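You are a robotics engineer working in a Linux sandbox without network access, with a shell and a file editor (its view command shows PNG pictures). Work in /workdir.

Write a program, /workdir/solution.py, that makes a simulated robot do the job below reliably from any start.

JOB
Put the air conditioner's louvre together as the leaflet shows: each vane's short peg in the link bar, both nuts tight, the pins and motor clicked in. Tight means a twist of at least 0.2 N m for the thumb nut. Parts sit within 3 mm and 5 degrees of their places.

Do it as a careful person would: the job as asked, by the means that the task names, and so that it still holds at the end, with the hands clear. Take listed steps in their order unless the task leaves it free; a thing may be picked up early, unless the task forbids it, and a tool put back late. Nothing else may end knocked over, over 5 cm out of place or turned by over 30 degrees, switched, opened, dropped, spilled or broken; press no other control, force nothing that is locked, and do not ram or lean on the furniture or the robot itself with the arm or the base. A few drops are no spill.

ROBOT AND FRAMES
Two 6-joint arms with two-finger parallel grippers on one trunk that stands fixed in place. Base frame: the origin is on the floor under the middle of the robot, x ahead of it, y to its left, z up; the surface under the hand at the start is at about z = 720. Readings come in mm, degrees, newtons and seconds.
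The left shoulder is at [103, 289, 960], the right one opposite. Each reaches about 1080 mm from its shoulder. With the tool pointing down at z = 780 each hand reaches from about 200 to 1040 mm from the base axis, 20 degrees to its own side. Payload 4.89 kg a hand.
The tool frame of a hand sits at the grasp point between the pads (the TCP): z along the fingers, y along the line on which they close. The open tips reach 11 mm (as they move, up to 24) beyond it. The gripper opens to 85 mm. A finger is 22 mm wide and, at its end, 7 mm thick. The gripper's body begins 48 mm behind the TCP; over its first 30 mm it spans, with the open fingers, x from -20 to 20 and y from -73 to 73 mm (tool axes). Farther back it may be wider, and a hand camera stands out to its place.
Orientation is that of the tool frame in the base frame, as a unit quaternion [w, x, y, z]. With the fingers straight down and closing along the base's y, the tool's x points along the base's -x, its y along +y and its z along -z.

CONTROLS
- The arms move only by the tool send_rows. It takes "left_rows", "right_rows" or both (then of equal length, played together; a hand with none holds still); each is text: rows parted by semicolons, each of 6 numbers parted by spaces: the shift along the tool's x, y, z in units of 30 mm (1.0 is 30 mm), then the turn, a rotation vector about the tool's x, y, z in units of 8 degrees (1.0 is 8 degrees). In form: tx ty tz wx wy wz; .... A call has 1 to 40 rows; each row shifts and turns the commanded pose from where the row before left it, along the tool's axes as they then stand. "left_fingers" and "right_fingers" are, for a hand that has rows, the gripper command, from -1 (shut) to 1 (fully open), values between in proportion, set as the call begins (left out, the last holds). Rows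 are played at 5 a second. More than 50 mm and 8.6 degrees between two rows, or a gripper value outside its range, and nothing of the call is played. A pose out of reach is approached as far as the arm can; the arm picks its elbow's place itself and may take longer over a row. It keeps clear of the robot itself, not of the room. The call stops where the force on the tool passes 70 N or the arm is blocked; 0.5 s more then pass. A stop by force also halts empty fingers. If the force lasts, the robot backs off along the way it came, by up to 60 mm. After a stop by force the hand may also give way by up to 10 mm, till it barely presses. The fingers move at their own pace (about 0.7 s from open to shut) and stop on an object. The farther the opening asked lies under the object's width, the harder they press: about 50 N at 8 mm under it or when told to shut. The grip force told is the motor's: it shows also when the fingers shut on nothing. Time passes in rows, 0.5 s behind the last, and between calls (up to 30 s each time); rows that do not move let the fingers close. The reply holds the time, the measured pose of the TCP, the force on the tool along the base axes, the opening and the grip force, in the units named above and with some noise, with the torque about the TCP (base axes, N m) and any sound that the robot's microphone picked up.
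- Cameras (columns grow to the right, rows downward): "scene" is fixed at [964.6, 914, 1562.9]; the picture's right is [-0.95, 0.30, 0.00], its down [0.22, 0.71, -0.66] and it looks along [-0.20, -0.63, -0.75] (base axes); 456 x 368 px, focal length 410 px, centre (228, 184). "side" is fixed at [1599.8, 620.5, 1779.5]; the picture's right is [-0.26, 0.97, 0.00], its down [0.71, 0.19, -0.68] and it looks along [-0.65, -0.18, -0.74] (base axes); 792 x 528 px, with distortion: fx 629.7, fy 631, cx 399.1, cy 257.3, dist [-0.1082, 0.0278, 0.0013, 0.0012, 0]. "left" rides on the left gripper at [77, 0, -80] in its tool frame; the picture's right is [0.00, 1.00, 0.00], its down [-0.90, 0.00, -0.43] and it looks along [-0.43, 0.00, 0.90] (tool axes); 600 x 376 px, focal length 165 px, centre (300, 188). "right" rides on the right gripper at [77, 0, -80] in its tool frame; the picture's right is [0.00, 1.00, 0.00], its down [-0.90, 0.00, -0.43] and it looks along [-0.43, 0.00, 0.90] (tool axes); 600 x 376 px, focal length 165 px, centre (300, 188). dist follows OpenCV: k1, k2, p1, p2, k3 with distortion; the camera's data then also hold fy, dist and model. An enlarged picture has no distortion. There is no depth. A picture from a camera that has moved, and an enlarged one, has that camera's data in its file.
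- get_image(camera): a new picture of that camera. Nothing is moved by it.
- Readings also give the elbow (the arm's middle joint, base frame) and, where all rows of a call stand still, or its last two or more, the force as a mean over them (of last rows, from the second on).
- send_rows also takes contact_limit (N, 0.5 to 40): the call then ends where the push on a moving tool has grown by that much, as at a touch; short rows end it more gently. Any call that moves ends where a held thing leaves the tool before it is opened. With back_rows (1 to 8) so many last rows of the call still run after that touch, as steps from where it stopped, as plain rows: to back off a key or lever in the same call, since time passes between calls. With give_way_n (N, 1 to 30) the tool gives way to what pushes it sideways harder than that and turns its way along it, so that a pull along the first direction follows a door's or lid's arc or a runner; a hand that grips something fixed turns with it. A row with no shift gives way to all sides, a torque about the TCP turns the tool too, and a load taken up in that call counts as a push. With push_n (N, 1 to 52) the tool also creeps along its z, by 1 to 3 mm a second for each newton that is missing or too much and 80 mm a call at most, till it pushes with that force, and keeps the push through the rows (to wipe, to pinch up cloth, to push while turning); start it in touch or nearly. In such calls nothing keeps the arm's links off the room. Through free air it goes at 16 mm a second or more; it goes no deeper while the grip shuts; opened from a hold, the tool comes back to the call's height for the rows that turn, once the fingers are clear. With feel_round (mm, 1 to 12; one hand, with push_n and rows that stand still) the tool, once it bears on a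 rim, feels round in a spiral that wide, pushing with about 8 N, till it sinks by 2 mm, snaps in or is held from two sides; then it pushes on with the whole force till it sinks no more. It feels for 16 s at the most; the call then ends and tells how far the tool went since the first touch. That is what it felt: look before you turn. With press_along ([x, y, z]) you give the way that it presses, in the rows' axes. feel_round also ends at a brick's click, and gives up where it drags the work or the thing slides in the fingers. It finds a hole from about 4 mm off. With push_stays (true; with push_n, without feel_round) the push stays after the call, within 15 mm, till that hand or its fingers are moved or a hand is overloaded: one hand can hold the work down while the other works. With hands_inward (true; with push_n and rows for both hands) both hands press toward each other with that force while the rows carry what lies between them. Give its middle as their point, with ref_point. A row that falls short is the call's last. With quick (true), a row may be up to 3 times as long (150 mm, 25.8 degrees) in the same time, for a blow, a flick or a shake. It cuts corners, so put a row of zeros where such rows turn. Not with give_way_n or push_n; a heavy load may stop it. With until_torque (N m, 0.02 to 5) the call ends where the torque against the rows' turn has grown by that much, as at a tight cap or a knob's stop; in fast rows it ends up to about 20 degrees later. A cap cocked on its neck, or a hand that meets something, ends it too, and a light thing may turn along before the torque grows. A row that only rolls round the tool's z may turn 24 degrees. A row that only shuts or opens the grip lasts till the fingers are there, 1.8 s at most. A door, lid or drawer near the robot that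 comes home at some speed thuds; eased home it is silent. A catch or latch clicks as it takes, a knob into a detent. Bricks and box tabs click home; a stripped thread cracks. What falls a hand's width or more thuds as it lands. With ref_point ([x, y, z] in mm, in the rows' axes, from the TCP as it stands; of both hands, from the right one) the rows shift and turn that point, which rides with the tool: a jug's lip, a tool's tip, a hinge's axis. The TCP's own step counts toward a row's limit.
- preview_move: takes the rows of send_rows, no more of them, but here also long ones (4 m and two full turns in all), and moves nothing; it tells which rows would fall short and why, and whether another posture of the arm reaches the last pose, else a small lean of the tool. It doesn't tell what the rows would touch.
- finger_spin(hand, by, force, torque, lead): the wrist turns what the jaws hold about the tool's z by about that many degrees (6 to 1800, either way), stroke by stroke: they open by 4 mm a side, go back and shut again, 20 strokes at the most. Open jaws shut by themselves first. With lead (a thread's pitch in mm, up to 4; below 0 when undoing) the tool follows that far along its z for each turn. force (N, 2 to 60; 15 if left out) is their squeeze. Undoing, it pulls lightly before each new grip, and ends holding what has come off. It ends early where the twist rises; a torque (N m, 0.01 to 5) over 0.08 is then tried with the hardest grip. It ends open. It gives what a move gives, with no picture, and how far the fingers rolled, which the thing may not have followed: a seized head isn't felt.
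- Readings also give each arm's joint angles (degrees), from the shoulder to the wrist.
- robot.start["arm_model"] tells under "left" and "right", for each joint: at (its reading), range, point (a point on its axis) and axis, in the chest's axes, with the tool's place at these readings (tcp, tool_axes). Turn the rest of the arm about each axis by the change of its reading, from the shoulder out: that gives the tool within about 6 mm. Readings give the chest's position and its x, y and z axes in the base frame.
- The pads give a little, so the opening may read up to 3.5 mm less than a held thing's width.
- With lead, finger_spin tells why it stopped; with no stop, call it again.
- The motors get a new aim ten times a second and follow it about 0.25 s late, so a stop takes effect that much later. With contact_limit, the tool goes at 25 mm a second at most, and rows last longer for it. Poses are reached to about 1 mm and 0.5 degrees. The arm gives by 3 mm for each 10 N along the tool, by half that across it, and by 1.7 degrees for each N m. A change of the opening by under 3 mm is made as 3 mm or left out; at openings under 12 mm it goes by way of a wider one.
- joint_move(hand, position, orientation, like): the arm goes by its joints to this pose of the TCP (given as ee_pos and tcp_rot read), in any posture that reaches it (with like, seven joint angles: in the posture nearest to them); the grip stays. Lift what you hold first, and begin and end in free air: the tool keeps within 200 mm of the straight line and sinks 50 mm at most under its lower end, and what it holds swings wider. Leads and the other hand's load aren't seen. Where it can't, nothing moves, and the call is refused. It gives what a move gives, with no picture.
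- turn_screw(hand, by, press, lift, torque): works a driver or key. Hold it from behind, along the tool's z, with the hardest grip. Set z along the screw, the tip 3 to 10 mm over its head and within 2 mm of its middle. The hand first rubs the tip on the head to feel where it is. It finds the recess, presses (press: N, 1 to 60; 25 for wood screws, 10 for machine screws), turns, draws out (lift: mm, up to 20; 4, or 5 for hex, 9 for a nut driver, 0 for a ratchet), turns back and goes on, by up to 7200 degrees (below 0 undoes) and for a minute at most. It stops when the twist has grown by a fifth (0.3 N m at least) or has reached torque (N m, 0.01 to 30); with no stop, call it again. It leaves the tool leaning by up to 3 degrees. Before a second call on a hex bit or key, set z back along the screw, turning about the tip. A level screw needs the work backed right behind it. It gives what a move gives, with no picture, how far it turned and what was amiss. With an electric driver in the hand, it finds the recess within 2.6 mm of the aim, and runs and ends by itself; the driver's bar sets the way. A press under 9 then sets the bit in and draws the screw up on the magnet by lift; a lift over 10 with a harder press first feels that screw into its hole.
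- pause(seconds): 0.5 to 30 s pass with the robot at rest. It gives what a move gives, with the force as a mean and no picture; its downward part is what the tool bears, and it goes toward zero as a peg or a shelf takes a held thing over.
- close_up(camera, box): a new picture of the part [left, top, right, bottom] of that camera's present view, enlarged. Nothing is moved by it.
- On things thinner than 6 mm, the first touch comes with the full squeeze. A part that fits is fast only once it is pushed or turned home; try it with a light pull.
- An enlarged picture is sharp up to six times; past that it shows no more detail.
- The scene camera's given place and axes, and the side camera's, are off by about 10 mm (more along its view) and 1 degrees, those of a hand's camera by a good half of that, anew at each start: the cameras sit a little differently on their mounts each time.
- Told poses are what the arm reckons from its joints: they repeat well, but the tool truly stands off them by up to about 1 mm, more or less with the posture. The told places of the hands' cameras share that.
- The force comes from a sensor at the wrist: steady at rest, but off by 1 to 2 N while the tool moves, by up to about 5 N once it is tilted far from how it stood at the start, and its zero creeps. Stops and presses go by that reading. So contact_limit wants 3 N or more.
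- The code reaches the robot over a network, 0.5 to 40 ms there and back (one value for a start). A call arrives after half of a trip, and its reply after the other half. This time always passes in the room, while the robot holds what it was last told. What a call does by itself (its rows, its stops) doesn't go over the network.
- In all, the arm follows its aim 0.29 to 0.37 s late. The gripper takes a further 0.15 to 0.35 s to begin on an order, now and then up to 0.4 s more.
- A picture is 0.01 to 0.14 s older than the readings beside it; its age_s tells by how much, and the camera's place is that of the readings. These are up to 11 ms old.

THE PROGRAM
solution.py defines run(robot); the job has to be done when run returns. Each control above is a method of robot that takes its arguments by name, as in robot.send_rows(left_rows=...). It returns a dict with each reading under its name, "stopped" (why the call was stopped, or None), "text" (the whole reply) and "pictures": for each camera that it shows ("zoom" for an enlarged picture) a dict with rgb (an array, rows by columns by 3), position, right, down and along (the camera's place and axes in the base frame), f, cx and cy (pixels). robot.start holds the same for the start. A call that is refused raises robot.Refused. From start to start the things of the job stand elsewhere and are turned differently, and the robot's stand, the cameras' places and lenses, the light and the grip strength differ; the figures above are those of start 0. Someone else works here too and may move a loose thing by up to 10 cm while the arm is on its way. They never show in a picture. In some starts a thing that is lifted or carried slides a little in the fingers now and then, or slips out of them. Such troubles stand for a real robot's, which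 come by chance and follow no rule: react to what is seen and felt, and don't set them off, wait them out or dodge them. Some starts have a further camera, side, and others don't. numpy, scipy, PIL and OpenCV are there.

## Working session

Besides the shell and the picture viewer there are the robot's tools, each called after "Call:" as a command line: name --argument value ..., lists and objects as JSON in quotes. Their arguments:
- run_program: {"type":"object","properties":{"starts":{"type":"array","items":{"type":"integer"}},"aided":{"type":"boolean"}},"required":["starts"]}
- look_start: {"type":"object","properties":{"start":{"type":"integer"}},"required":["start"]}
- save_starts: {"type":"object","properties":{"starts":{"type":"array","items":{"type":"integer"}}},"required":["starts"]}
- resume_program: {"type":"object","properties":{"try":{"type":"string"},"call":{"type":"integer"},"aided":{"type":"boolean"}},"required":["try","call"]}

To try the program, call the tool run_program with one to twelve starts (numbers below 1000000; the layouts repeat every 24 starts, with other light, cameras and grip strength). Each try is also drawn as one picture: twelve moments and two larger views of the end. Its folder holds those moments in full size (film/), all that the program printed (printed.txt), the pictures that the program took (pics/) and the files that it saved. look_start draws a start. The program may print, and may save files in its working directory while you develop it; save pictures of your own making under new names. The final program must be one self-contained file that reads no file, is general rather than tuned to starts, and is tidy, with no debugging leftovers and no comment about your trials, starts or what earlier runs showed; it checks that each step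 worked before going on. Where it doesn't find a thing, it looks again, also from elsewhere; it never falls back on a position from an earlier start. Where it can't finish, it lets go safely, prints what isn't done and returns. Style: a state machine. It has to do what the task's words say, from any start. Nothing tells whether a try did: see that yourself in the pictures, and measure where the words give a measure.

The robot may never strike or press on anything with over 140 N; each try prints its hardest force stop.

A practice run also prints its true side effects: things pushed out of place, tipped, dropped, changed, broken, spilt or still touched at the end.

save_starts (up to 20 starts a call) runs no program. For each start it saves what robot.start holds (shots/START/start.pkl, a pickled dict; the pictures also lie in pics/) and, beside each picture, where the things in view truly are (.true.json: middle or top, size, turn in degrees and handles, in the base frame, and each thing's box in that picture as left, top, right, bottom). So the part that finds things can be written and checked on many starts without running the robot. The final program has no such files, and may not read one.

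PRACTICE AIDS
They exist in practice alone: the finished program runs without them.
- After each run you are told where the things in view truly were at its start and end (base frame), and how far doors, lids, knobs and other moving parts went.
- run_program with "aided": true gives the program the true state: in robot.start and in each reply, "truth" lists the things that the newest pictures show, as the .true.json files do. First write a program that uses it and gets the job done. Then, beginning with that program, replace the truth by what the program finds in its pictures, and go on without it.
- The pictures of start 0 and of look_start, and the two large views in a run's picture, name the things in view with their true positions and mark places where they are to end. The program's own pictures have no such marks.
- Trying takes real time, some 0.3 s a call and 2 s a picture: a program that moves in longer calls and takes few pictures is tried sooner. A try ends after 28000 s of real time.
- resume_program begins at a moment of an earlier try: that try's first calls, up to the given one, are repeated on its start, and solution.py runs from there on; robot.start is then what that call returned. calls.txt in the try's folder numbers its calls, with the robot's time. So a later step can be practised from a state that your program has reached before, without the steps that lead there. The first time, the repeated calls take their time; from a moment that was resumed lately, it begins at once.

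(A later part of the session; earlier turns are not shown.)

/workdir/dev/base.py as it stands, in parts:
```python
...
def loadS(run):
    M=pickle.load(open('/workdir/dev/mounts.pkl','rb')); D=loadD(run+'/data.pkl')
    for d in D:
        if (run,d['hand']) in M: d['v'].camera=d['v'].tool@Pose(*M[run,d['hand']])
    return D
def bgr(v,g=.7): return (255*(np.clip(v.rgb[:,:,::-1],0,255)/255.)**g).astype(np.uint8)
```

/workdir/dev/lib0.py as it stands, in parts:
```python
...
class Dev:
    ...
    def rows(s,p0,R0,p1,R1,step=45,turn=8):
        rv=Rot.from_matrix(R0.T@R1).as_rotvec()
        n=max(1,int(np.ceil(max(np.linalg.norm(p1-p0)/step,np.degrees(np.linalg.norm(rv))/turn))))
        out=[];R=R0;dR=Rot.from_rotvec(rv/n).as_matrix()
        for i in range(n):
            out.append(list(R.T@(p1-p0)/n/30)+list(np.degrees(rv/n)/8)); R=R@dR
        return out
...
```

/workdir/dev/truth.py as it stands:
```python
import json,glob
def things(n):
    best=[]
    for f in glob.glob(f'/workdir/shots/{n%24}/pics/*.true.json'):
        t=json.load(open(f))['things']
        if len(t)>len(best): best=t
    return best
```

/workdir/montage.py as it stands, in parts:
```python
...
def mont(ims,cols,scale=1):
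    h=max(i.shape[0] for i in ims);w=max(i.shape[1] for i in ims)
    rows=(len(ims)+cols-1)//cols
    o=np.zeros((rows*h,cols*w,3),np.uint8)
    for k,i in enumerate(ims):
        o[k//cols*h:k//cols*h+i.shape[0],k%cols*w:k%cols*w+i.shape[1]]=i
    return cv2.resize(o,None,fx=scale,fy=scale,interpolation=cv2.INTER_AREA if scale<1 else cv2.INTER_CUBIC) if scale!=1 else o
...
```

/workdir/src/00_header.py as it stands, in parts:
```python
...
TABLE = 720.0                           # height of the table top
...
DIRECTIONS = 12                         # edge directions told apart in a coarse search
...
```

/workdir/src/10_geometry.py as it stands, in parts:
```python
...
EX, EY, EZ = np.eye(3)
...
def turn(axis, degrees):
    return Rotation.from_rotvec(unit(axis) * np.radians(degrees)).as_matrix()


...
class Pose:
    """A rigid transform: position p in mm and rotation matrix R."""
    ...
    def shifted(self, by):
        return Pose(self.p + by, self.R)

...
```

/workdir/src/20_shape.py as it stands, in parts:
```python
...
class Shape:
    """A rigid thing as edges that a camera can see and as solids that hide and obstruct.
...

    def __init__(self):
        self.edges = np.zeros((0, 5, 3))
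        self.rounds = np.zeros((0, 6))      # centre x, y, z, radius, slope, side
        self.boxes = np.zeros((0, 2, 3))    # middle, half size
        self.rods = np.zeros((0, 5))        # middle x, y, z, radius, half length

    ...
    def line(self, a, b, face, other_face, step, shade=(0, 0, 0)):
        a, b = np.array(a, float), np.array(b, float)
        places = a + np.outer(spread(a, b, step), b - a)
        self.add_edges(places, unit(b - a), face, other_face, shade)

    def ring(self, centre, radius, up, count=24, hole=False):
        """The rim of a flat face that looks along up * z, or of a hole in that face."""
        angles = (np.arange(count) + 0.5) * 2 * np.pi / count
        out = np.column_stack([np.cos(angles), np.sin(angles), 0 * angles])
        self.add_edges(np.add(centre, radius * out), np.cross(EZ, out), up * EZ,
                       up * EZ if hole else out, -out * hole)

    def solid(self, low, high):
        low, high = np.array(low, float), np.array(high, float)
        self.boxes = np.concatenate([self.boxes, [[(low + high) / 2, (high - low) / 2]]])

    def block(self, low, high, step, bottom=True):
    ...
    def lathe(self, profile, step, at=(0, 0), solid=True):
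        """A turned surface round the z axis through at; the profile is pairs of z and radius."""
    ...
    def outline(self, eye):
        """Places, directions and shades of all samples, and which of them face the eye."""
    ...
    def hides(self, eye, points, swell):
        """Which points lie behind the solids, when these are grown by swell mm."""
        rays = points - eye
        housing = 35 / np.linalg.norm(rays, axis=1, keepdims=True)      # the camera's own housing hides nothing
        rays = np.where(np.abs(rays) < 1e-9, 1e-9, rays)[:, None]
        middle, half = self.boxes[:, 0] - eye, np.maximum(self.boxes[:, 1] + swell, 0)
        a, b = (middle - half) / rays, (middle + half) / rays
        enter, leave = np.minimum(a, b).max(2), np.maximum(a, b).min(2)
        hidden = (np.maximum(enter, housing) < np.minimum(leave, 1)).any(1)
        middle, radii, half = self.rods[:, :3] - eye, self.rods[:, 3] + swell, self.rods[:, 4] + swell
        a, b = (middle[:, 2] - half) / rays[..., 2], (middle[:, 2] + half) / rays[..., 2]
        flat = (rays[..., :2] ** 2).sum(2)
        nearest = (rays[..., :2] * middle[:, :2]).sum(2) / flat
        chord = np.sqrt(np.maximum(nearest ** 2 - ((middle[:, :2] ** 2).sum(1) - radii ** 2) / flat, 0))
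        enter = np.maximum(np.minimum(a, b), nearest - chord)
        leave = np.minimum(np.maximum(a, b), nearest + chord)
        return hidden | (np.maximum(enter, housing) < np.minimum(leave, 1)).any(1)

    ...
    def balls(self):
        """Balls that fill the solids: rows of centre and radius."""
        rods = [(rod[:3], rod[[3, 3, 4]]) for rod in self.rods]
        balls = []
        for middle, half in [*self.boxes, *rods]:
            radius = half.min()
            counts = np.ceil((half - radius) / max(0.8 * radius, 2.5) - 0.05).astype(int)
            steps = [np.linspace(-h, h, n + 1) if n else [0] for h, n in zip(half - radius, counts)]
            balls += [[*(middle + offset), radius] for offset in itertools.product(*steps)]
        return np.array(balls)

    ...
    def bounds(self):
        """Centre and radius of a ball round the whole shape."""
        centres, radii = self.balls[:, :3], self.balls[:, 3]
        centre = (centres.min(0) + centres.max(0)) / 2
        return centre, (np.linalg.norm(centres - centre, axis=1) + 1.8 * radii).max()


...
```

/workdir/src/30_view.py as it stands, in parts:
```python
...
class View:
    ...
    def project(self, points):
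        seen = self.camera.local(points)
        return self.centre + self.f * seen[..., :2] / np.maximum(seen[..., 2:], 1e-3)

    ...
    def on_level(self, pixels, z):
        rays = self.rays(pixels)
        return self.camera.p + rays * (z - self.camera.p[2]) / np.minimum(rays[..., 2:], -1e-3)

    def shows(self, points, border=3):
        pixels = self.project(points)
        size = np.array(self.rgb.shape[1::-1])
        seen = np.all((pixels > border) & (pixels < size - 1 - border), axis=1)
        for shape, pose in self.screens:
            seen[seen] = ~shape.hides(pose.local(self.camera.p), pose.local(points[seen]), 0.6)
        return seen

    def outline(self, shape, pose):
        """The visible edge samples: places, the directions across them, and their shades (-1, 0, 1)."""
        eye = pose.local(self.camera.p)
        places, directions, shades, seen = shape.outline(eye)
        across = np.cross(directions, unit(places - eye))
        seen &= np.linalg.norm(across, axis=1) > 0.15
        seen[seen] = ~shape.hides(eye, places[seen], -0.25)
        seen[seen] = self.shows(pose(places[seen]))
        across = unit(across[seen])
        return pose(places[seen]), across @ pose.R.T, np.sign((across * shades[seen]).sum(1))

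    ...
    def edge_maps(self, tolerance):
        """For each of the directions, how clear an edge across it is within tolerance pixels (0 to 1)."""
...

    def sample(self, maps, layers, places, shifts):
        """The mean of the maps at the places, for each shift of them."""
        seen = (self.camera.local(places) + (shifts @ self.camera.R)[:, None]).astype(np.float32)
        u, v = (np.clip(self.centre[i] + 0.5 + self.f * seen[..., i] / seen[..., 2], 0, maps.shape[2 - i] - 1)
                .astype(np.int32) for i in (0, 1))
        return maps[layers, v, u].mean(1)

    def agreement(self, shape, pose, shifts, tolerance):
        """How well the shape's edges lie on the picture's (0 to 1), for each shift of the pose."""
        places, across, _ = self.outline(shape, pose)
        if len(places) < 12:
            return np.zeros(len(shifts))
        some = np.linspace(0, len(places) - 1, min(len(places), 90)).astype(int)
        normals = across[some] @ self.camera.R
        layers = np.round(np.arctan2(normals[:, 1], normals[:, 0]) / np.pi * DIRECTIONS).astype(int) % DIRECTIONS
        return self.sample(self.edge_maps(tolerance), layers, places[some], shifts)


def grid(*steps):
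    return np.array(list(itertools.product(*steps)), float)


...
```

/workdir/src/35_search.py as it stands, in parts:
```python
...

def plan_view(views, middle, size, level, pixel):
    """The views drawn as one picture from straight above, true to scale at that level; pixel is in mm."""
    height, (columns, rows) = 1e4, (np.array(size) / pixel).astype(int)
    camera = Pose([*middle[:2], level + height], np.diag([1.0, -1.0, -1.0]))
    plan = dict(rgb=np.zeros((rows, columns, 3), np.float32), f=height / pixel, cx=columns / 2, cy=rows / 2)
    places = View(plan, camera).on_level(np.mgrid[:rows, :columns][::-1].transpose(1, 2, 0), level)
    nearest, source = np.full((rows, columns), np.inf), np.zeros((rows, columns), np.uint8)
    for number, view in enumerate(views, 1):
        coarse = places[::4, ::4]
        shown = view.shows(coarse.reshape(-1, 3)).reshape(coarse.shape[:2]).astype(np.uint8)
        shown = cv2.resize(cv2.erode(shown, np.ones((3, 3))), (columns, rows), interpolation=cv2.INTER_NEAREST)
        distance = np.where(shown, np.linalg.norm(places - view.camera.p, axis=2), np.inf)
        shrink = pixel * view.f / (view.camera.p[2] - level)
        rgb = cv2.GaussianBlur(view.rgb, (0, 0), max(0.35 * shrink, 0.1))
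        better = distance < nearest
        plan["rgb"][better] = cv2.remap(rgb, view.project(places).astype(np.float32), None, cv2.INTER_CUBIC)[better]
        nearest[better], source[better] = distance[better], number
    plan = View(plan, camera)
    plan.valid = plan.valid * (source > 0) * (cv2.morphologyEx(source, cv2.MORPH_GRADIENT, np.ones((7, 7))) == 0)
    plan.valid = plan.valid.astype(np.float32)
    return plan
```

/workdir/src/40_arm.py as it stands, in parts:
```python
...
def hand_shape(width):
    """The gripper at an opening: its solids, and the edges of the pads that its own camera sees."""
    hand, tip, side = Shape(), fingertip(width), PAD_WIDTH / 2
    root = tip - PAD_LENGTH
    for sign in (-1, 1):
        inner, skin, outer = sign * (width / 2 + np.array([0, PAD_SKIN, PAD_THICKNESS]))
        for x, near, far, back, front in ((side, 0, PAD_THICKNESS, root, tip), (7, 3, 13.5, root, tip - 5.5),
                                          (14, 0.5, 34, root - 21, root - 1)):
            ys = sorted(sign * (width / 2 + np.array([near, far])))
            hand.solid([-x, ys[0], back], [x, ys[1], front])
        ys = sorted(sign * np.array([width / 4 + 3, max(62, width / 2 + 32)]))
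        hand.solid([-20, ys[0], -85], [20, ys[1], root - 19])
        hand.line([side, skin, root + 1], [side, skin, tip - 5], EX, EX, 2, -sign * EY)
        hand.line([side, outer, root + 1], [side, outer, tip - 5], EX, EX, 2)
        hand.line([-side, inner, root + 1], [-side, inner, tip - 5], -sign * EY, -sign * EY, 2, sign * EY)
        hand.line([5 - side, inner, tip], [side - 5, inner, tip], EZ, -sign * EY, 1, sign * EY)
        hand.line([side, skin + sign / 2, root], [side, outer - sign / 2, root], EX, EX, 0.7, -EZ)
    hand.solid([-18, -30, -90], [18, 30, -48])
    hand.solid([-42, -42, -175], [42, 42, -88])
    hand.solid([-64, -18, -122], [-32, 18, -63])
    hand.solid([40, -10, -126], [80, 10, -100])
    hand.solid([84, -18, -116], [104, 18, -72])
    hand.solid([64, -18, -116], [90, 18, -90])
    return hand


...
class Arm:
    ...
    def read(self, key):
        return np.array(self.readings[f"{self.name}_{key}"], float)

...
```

```bash
cd /workdir && python3 - <<'E'
import re
p='src/20_shape.py'; s=open(p).read()
s=s.replace('''    def __init__(self):
        self.edges''','''    def __init__(self, grain=6.0):
        self.grain = grain                  # the least spacing of the balls that fill it
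        self.edges''')
s=s.replace("max(0.8 * radius, 2.5)","max(0.8 * radius, self.grain)")
open(p,'w').write(s)
p='src/40_arm.py'; s=open(p).read()
s=s.replace("hand, tip, side = Shape(),","hand, tip, side = Shape(grain=2.5),")
open(p,'w').write(s)
E
cat > src/25_models.py <<'E'


# ---------------------------------------------------------------- the parts

HOLES = 34.0 * np.arange(-3, 4)     # along the frame, from left to right as seen from its front
STUDS = (-137.0, 137.0)
BASE_HEIGHT, POST_HEIGHT, STUD_TOP, RAIL_THICKNESS = 24.0, 124.0, 146.0, 10.0
CHANNEL, CHANNEL_DEPTH = 18.0, 7.0
BLADE = (-14.6, 24.1)               # the vane's edges, from its axis toward the short peg
SHANK = 19.0


def frame_shape():
    """Origin in the middle hole of the base; y points to the channel at the back."""
    frame = Shape()
    frame.block([-150, -42, -BASE_HEIGHT], [150, 42, 0], 10, bottom=False)
    for x in HOLES:
        frame.ring([x, 0, 0], 3.65, 1, 12, hole=True)
    for side in (-1, 1):
        y, x = CHANNEL + 7 * side, STUDS[1] * side
        frame.line([-116, y, 0], [116, y, 0], EZ, EZ, 8, -side * EY)
        frame.line([116 * side, CHANNEL - 7, 0], [116 * side, CHANNEL + 7, 0], EZ, EZ, 2.5, -side * EX)
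        frame.block([x - 8.8, -17.4, 0], [x + 8.8, 17.4, POST_HEIGHT - 0.5], 8, bottom=False)
        frame.lathe([(POST_HEIGHT, 2.95), (STUD_TOP - 1, 2.95)], 2, (x, 0))
        frame.ring([x, 0, STUD_TOP], 2.0, 1, 8)
    return frame


def link_shape():
    """Origin in the middle hole of the top face."""
    link = Shape()
    link.block([-113, -6, -6], [113, 6, 0], 4)
    for x in HOLES:
        link.ring([x, 0, 0], 3.3, 1, 12, hole=True)
    for x in (-17, 17):
        link.block([x - 3.8, -5.8, 0], [x + 3.8, 5.8, 17.5], 3, bottom=False)
    return link


def rail_shape():
    """Origin under the middle hole."""
    rail = Shape(grain=10)
    rail.block([-148, -17, 0], [148, 17, RAIL_THICKNESS], 6)
    for x in (*HOLES, *STUDS):
        rail.ring([x, 0, RAIL_THICKNESS], 3.4 if x in STUDS else 2.8, 1, 12, hole=True)
    return rail


def vane_shape():
    """Origin under the lower hub; y points to the short peg."""
    vane = Shape(grain=10)
    vane.lathe([(-16, 2.0), (-13.7, 3.4), (0, 3.4)], 1.5)
    vane.lathe([(0, 7.45), (4.1, 7.45)], 1.5)
    vane.lathe([(4.1, 7.45), (11.7, 3.2)], 2.5)
    vane.lathe([(103.2, 3.6), (109.3, 7.45)], 2.5)
    vane.lathe([(109.3, 7.45), (122, 7.45)], 1.5)
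    vane.lathe([(-7, 1.1), (-4.9, 2.45), (1.8, 2.45)], 1.2, (0, CHANNEL))
    vane.ring([0, 0, -16], 2.0, -1, 6)
    vane.ring([0, 0, 0], 7.45, -1, 16)
    vane.ring([0, 0, 122], 7.45, 1, 20)
    vane.solid([-1.5, BLADE[0], 1.8], [1.5, BLADE[1], 111])
    for y in BLADE:
        vane.line([0, y, 1.8], [0, y, 111], EX, -EX, 5)
        vane.line([0, y, 111], [0, 8 * np.sign(y), 111], EX, -EX, 1.5)
    vane.line([0, BLADE[0], 1.8], [0, -8, 1.8], EX, -EX, 1.5)
    vane.line([0, 8, 1.8], [0, 15, 1.8], EX, -EX, 1.5)
    return vane


def pin_shape(radius, height):
    """A pin, or the motor. Origin under the head."""
    pin = Shape(grain=3)
    pin.lathe([(-SHANK, 1.2), (2.5 - SHANK, 2.9), (0, 2.9)], 1.2)
    pin.lathe([(0, radius), (height - 1, radius)], 1.2, solid=False)
    pin.rods = np.vstack([pin.rods, [0, 0, height / 2, radius, height / 2]])
    pin.ring([0, 0, -SHANK], 1.2, -1, 6)
    pin.ring([0, 0, 0], radius, -1)
    pin.ring([0, 0, height - 0.3], radius - 0.4, 1)
    return pin


def nut_shape():
    """Origin under the boss."""
    nut = Shape(grain=3)
    nut.lathe([(0, 7.9), (8, 7.9)], 1.2)
    nut.lathe([(8, 13.7), (20, 13.7)], 1.2)
    for z, radius, up in ((0, 7.9, -1), (8, 13.4, -1), (20, 13.4, 1)):
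        nut.ring([0, 0, z], radius, up, 32)
    nut.ring([0, 0, 0], 3.3, -1, 10, hole=True)
    nut.ring([0, 0, 20], 3.3, 1, 10, hole=True)
    return nut


def tray_shape(sockets, socket_top, rests=()):
    """Origin on the table under the middle."""
    tray, half = Shape(grain=20), np.array([163.5, 123.5, 0])
    tray.solid(-half, half + 4 * EZ)
    for side, (across, along) in itertools.product((-1, 1), ((EX, EY), (EY, EX))):
        middle, run = half * across * side, half * along
        ends = np.array([middle - run, middle + run - 3.5 * side * across + 11 * EZ])
        tray.solid(ends.min(0), ends.max(0))
        for inset in (0, 3.5):
            top = middle + 10 * EZ - inset * side * across
            tray.line(top - run + 18 * along, top + run - 18 * along, EZ, EZ, 20)
    for x, y in sockets:
        tray.lathe([(4, 7.4), (socket_top, 7.4)], 8, (x, y))
        tray.ring([x, y, socket_top], 7.4, 1, 8)
        tray.ring([x, y, socket_top - 0.5], 3.6, 1, 8, hole=True)
    for x in rests:
        tray.block([x - 2, 1, 4], [x + 2, 116, 16], 20, bottom=False)
    return tray


class Kind:
    """What things of one kind have in common: shape, colour and the ways in which they may lie.

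    The paint is a range of warmth (red against blue) and one of brightness. Each way to lie
    is a rotation and the angle about the vertical after which the thing looks the same again."""

    def __init__(self, name, shape, paint, ways, count=1):
        self.name, self.shape, self.paint, self.ways, self.count = name, shape, paint, ways, count


class Thing:
    """A thing on the table, and how well the pictures bore its pose out."""

    def __init__(self, kind, pose, support=1.0):
        self.kind, self.pose, self.support = kind, pose, support

    middle = property(lambda self: self.pose(self.kind.shape.bounds[0]))
    body = property(lambda self: (self.kind.shape, self.pose))


BLUE, ORANGE = ((-1, -0.17), (0, 255)), ((0.42, 1), (0, 255))
WHITE, GREY = ((-0.15, 0.15), (125, 255)), ((-0.15, 0.16), (0, 255))
SLATE, BLACK = ((-0.16, 0.13), (0, 100)), ((-0.16, 0.13), (0, 62))
UPRIGHT = [(np.eye(3), 360)]
ANY_WAY = [(turn(EY, tilt), 360 if tilt % 180 else 1) for tilt in (0, 45, 90, 135, 180)]

FRAME = Kind("frame", frame_shape(), WHITE, UPRIGHT)
LINK = Kind("link bar", link_shape(), ORANGE, [(turn(EX, roll), 360 if roll else 180) for roll in (0, 90)])
VANE = Kind("vane", vane_shape(), SLATE, [(turn(EY, tilt), 360) for tilt in (90, -90)], 7)
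RAIL = Kind("top rail", rail_shape(), WHITE, [(np.eye(3), 180)])
NUT = Kind("thumb nut", nut_shape(), BLACK, ANY_WAY, 2)
PIN = Kind("pin", pin_shape(7.0, 12.0), BLUE, ANY_WAY, 6)
MOTOR = Kind("motor", pin_shape(14.0, 19.0), GREY, ANY_WAY)
PARTS_TRAY = Kind("parts tray", tray_shape([*itertools.product((-23, 31.5, 86), (-33, -86)), (-72.4, -58)],
                                           24.5, (-75, 75)), GREY, UPRIGHT)
VANE_TRAY = Kind("vane tray", tray_shape([(60, y) for y in (-84, -28, 28, 84)] + [(-39, y) for y in (-56, 0, 56)],
                                         20.0), GREY, UPRIGHT)
E
python3 - <<'E'
p='/workdir/src/35_search.py'; s=open(p).read()
s+='''

def paint_map(plan, paint):
    """How well each pixel has that paint (0 to 1)."""
    red, _, blue = plan.smooth.transpose(2, 0, 1)
    measures = ((red - blue) / (red + blue + 20), 0.05), (plan.smooth.mean(2), 25)
    return np.prod([np.clip(np.minimum(measure - low, high - measure) / soft + 0.7, 0, 1)
                    for (measure, soft), (low, high) in zip(measures, paint)], axis=0) * plan.valid


def evenly(rows, most):
    return rows[np.linspace(0, len(rows) - 1, min(len(rows), most)).astype(int)]


def likely_poses(kind, plan, most):
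    """The poses at which the plan looks most like a thing of that kind."""
    centre, radius = kind.shape.bounds
    pixel = (plan.camera.p[2] - PLAN_LEVEL) / plan.f
    tolerance = int(np.ceil((1.2 + radius / 60) / pixel))
    margin = int(radius / pixel) + 2
    maps = np.pad([*plan.edge_maps(tolerance), paint_map(plan, kind.paint)], ((0, 0), (margin,) * 2, (margin,) * 2))
    strides = np.array([1, maps.shape[2], maps[0].size])
    seeds = np.argwhere(cv2.blur(maps[-1], (5, 5))[::tolerance, ::tolerance] > 0.4)[:, ::-1] * tolerance
    middle = plan.on_level(plan.centre, PLAN_LEVEL)

    def mean_at(seeds, places, layers):
        offsets = np.column_stack([np.round(plan.project(places) - plan.centre), layers]) @ strides
        return maps.ravel()[(seeds @ strides[:2])[:, None] + offsets.astype(int)].mean(1)

    found = []
    for way, period in kind.ways:
        for yaw in np.arange(0, period, np.degrees(1.5 * tolerance * pixel / radius)):
            rotation = turn(EZ, yaw) @ way
            pose = Pose(middle - rotation @ centre, rotation)
            spots = evenly(pose(kind.shape.balls[:, :3]), 12)
            painted = mean_at(seeds, spots, np.full(len(spots), DIRECTIONS))
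            hopeful = np.flatnonzero(painted > 0.5)
            samples = evenly(np.hstack(plan.outline(kind.shape, pose, everywhere=True)[:2]), 100)
            scores = mean_at(seeds[hopeful], samples[:, :3], plan.layers(samples[:, 3:])) * np.sqrt(painted[hopeful])
            found += [(scores[i], rotation, seeds[hopeful[i]]) for i in np.argsort(-scores)[:20 * most]]
    poses = []
    for score, rotation, seed in sorted(found, key=lambda entry: -entry[0]):
        pose = Pose(plan.on_level(seed - margin, PLAN_LEVEL), rotation)
        if score < 0.25 or len(poses) == most:
            break
        if not any(np.linalg.norm(pose.p - other.p) < 0.35 * radius and np.trace(pose.R.T @ other.R) > 2.6
                   for other in poses):
            poses.append(pose)
            DBG.append(score)
    return [pose.shifted(-pose.R @ centre) for pose in poses]
DBG=[]
'''
s=s.replace('''def plan_view(views, middle, size, level, pixel):
    """The views drawn as one picture from straight above, true to scale at that level; pixel is in mm."""
    height,''','''PLAN_LEVEL = TABLE + 16


def plan_view(views, middle, size, pixel, level=PLAN_LEVEL):
    """The views drawn as one picture from straight above, true to scale at that level; pixel is in mm."""
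    height,''')
open(p,'w').write(s)
p='/workdir/src/30_view.py'; s=open(p).read()
s=s.replace("def outline(self, shape, pose):","def outline(self, shape, pose, everywhere=False):")
s=s.replace("        seen[seen] = self.shows(pose(places[seen]))\n","        if not everywhere:\n            seen[seen] = self.shows(pose(places[seen]))\n")
s=s.replace('''        some = np.linspace(0, len(places) - 1, min(len(places), 90)).astype(int)
        normals = across[some] @ self.camera.R
        layers = np.round(np.arctan2(normals[:, 1], normals[:, 0]) / np.pi * DIRECTIONS).astype(int) % DIRECTIONS
        return self.sample(self.edge_maps(tolerance), layers, places[some], shifts)
''','''        return self.sample(self.edge_maps(tolerance), self.layers(evenly(across, 90)), evenly(places, 90), shifts)
''')
s=s.replace('''    def sample(self, maps''','''    def layers(self, across):
        """Which of the edge maps belongs to each of these directions."""
        normals = across @ self.camera.R
        return np.round(np.arctan2(normals[:, 1], normals[:, 0]) / np.pi * DIRECTIONS).astype(int) % DIRECTIONS

    def sample(self, maps''')
open(p,'w').write(s)
E
cat > dev/s1.py <<'E'
exec(open('/workdir/dev/base.py').read()); exec(open('/workdir/dev/truth.py').read())
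ims=[]
for n in eval(sys.argv[1]):
    D=loadS(f'/workdir/runs/010_start{n}'); V=[d['v'] for d in D if d['tag']=='s']
    t=time.time(); plan=plan_view(V,[720,130],[900,1050],1.5); print(n,'plan',time.time()-t)
    items=[]
    for k,m in ((FRAME,2),(PARTS_TRAY,2),(VANE_TRAY,2),(LINK,2),(RAIL,2),(VANE,10),(PIN,12),(NUT,5),(MOTOR,4)):
        t=time.time(); DBG.clear(); P=likely_poses(k,plan,m); print(' ',k.name,'%.1fs'%(time.time()-t),np.round(DBG,2))
        items+=[(k.shape,p) for p in (P[:1] if k.count==1 else P)]
    im=bgr(plan)
    for sh,p in items:
        for u in plan.project(plan.outline(sh,p,True)[0]): cv2.circle(im,tuple(int(x) for x in np.round(u*8)),6,(0,255,0),-1,cv2.LINE_AA,3)
    ims.append(im)
cv2.imwrite('/workdir/v/a.png',mont(ims,3,1))
E
python3 dev/s1.py "(24,27,29)"
```

```text
24 plan 0.33223891258239746
  frame 0.5s [0.87 0.63]
  parts tray 0.9s [0.88 0.76]
  vane tray 0.9s [0.8  0.78]
  link bar 0.1s [0.94 0.83]
  top rail 0.2s [0.86 0.66]
  vane 1.4s [0.99 0.93 0.86 0.85 0.85 0.83 0.83 0.81 0.79 0.79]
  pin 0.1s [0.95 0.93 0.92 0.89 0.88 0.88 0.88 0.88 0.84 0.84  nan  nan]
  thumb nut 0.4s [0.99 0.98 0.96 0.96 0.95]
  motor 2.2s [0.99 0.99 0.99 0.99]
27 plan 0.2744460105895996
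  frame 0.8s [0.8 0.6]
  parts tray 1.1s [0.84 0.73]
  vane tray 1.3s [0.73 0.72]
  link bar 0.1s [0.81 0.73]
  top rail 0.4s [0.85 0.65]
  vane 1.0s [0.85 0.84 0.81 0.79 0.76 0.75 0.74 0.74 0.73 0.72]
  pin 0.1s [0.94 0.94 0.94 0.94 0.94 0.93 0.91 0.91 0.9  0.9  0.89 0.89]
  thumb nut 0.3s [0.97 0.94 0.94 0.93 0.92]
  motor 2.9s [1.   1.   0.99 0.99]
29 plan 0.27488183975219727
  frame 0.4s [0.62 0.56]
  parts tray 0.8s [0.63 0.61]
  vane tray 0.8s [0.83 0.71]
  link bar 0.1s [0.82 0.68]
  top rail 0.2s [0.94 0.84]
  vane 1.9s [0.96 0.95 0.94 0.93 0.93 0.9  0.9  0.89 0.88 0.86]
  pin 0.1s [0.96 0.95 0.94 0.93  nan  nan  nan  nan  nan  nan  nan  nan]
  thumb nut 0.4s [0.99 0.98 0.97 0.96 0.96]
  motor 1.9s [0.99 0.99 0.98 0.98]/workdir/src/35_search.py:56: RuntimeWarning: Mean of empty slice.
  return maps.ravel()[(seeds @ strides[:2])[:, None] + offsets.astype(int)].mean(1)
numpy/_core/_methods.py:136: RuntimeWarning: invalid value encountered in divide
  ret = um.true_divide(
```

View /workdir/v/a.png

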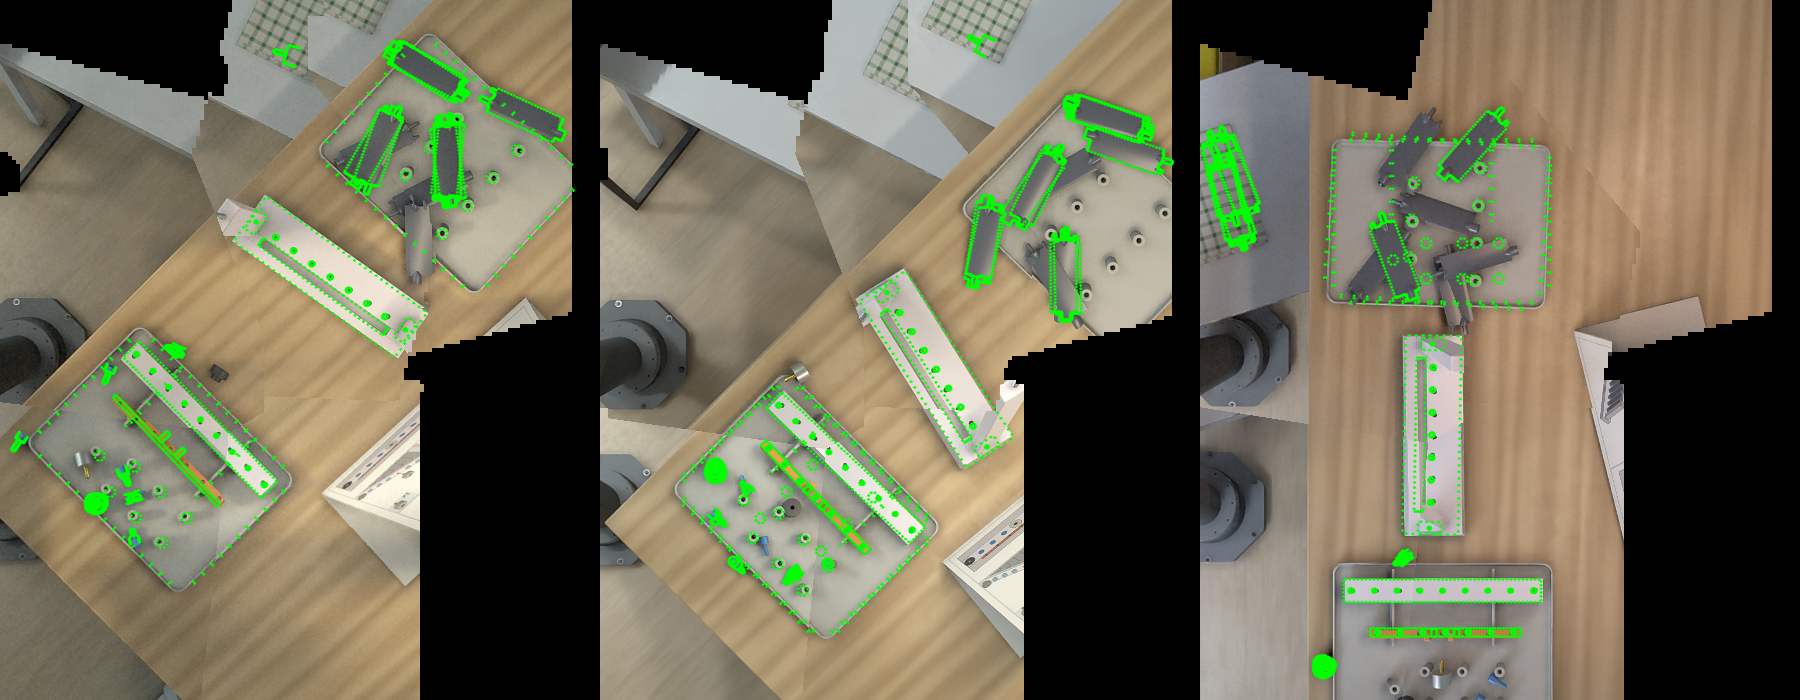

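```bash
cd /workdir && python3 - <<'E'
p='/workdir/src/35_search.py'; s=open(p).read()
s=s[:s.index('def paint_map')]
s+='''def paint_map(view, paint):
    """How well each pixel has that paint (0 to 1)."""
    red, _, blue = view.smooth.transpose(2, 0, 1)
    measures = ((red - blue) / (red + blue + 20), 0.05), (view.smooth.mean(2), 25)
    return np.prod([np.clip(np.minimum(measure - low, high - measure) / soft + 0.7, 0, 1)
                    for (measure, soft), (low, high) in zip(measures, paint)], axis=0) * view.valid


@functools.lru_cache(None)
def spots(kind, way):
    """Places on a thing that lies that way, seen from above, and places just beside it; both from its middle."""
    (centre, radius), rotation = kind.shape.bounds, kind.ways[way][0]
    steps = np.linspace(-radius - 5, radius + 5, 90)
    places = grid(steps, steps, [0])
    eye, below = centre + 1e4 * rotation[2], centre + (places - 2 * radius * EZ) @ rotation
    on, near, beside = (kind.shape.hides(eye, below, swell) for swell in (-0.8, 2, 5))
    return evenly(places[on], 23), evenly(places[beside & ~near], 23)


def likely_poses(kind, plan, most):
    """The poses at which the plan looks most like a thing of that kind."""
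    centre, radius = kind.shape.bounds
    pixel = (plan.camera.p[2] - PLAN_LEVEL) / plan.f
    tolerance = int(np.ceil((0.8 + radius / 70) / pixel))
    margin = int((radius + 6) / pixel) + 2
    edges = [layer - cv2.blur(layer, (int(20 / pixel),) * 2) for layer in plan.edge_maps(tolerance)]
    maps = np.pad([*edges, paint_map(plan, kind.paint)], ((0, 0), (margin,) * 2, (margin,) * 2))
    strides = np.array([1, maps.shape[2], maps[0].size])
    seeds = np.argwhere(cv2.blur(maps[-1], (5, 5))[::tolerance, ::tolerance] > 0.4)[:, ::-1] * tolerance
    seeds, middle = seeds @ strides[:2], plan.on_level(plan.centre, PLAN_LEVEL)

    def mean_at(seeds, places, layers=DIRECTIONS):
        offsets = np.round(plan.project(places) - plan.centre) @ strides[:2] + layers * strides[2]
        return maps.ravel()[seeds[:, None] + offsets.astype(int)].mean(1)

    found = []
    for way, (lying, period) in enumerate(kind.ways):
        for yaw in np.arange(0, period, np.degrees(1.5 * tolerance * pixel / radius)):
            turned = Pose(middle, turn(EZ, yaw))
            pose = turned @ Pose(-lying @ centre, lying)
            on, beside = (turned(places) for places in spots(kind, way))
            hopeful = seeds[mean_at(seeds, on[::3]) > 0.45]
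            places, across, _ = (evenly(rows, 90) for rows in plan.outline(kind.shape, pose, everywhere=True))
            scores = (mean_at(hopeful, places, plan.layers(across)) * mean_at(hopeful, on)
                      * (1 - 0.6 * mean_at(hopeful, beside)))
            found += [(scores[i], pose.R, hopeful[i]) for i in np.argsort(-scores)[:8 * most]]
    kept = []
    for score, rotation, seed in sorted(found, key=lambda entry: -entry[0])[:300 * most]:
        place = np.array(divmod(seed, strides[1])[::-1]) - margin
        near = [other for at, other in kept if np.hypot(*(place - at)) * pixel < 8 + 0.2 * radius]
        if score > 0.05 and len(near) < 4 and all(np.trace(rotation.T @ other) < 2.7 for other in near):
            kept.append((place, rotation))
            DBG.append(score)
            if len(kept) == most:
                break
    return [Pose(plan.on_level(place, PLAN_LEVEL) - rotation @ centre, rotation) for place, rotation in kept]
DBG=[]
'''
open(p,'w').write(s)
p='/workdir/src/30_view.py'; s=open(p).read()
s=s.replace('''def grid(*steps):''','''def evenly(rows, most):
    return rows[np.linspace(0, len(rows) - 1, min(len(rows), most)).astype(int)]


def grid(*steps):''')
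open(p,'w').write(s)
p='/workdir/src/20_shape.py'; s=open(p).read()
s=s.replace("        rays = points - eye\n        housing = 35 / np.linalg.norm(rays, axis=1, keepdims=True)","        rays = points - eye\n        housing = 35 / np.linalg.norm(rays, axis=1, keepdims=True)")
open(p,'w').write(s)
E
sed -i 's/\[900,1050\]/[1000,1150]/; s/(PIN,12),(NUT,5),(MOTOR,4)/(PIN,12),(NUT,5),(MOTOR,4)/' dev/s1.py; python3 dev/s1.py "(24,27,29)"
```

```text
24 plan 0.3747899532318115
  frame 0.5s [0.15 0.12]
  parts tray 2.5s [0.1  0.06]
  vane tray 2.6s [0.1  0.06]
  link bar 0.3s [0.13 0.1 ]
  top rail 0.4s [0.23 0.15]
  vane 2.2s [0.22 0.19 0.17 0.13 0.12 0.12 0.12 0.12 0.11 0.11]
  pin 0.3s [0.4  0.28 0.24 0.23 0.22 0.21 0.21 0.21 0.19 0.39 0.37 0.35]
  thumb nut 2.3s [0.38 0.33 0.31 0.3  0.29]
  motor 22.5s [0.3  0.25 0.24 0.23]
27 plan 0.30840158462524414
  frame 1.0s [0.13 0.12]
  parts tray 3.1s [0.09 0.08]
  vane tray 3.4s [0.09 0.07]
  link bar 0.2s [0.13 0.11]
  top rail 1.3s [0.24 0.17]
  vane 1.4s [0.2  0.15 0.14 0.13 0.13 0.12 0.12 0.12 0.12 0.12]
  pin 0.2s [0.54 0.4  0.36 0.35 0.33 0.31 0.29 0.25 0.25 0.33 0.29 0.25]
  thumb nut 1.5s [0.46 0.38 0.37 0.35]
  motor 28.8s [0.23 0.2  0.2  0.2 ]
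29 plan 0.31598877906799316
  frame 0.6s [0.13 0.11]
  parts tray 2.5s [0.08 0.06]
  vane tray 2.4s [0.11 0.07]
  link bar 0.2s [0.16 0.12]
  top rail 0.5s [0.4  0.37]
  vane 2.3s [0.25 0.17 0.16 0.16 0.16 0.15 0.12 0.12 0.12 0.12]
  pin 0.2s [0.37 0.31 0.27 0.22 0.2  0.32 0.29 0.27 0.26 0.25 0.24 0.21]
  thumb nut 2.6s [0.44 0.37 0.36 0.36 0.2 ]
  motor 22.0s [0.27 0.25 0.26 0.23]/workdir/src/35_search.py:64: RuntimeWarning: Mean of empty slice.
  return maps.ravel()[seeds[:, None] + offsets.astype(int)].mean(1)
numpy/_core/_methods.py:136: RuntimeWarning: invalid value encountered in divide
  ret = um.true_divide(
```

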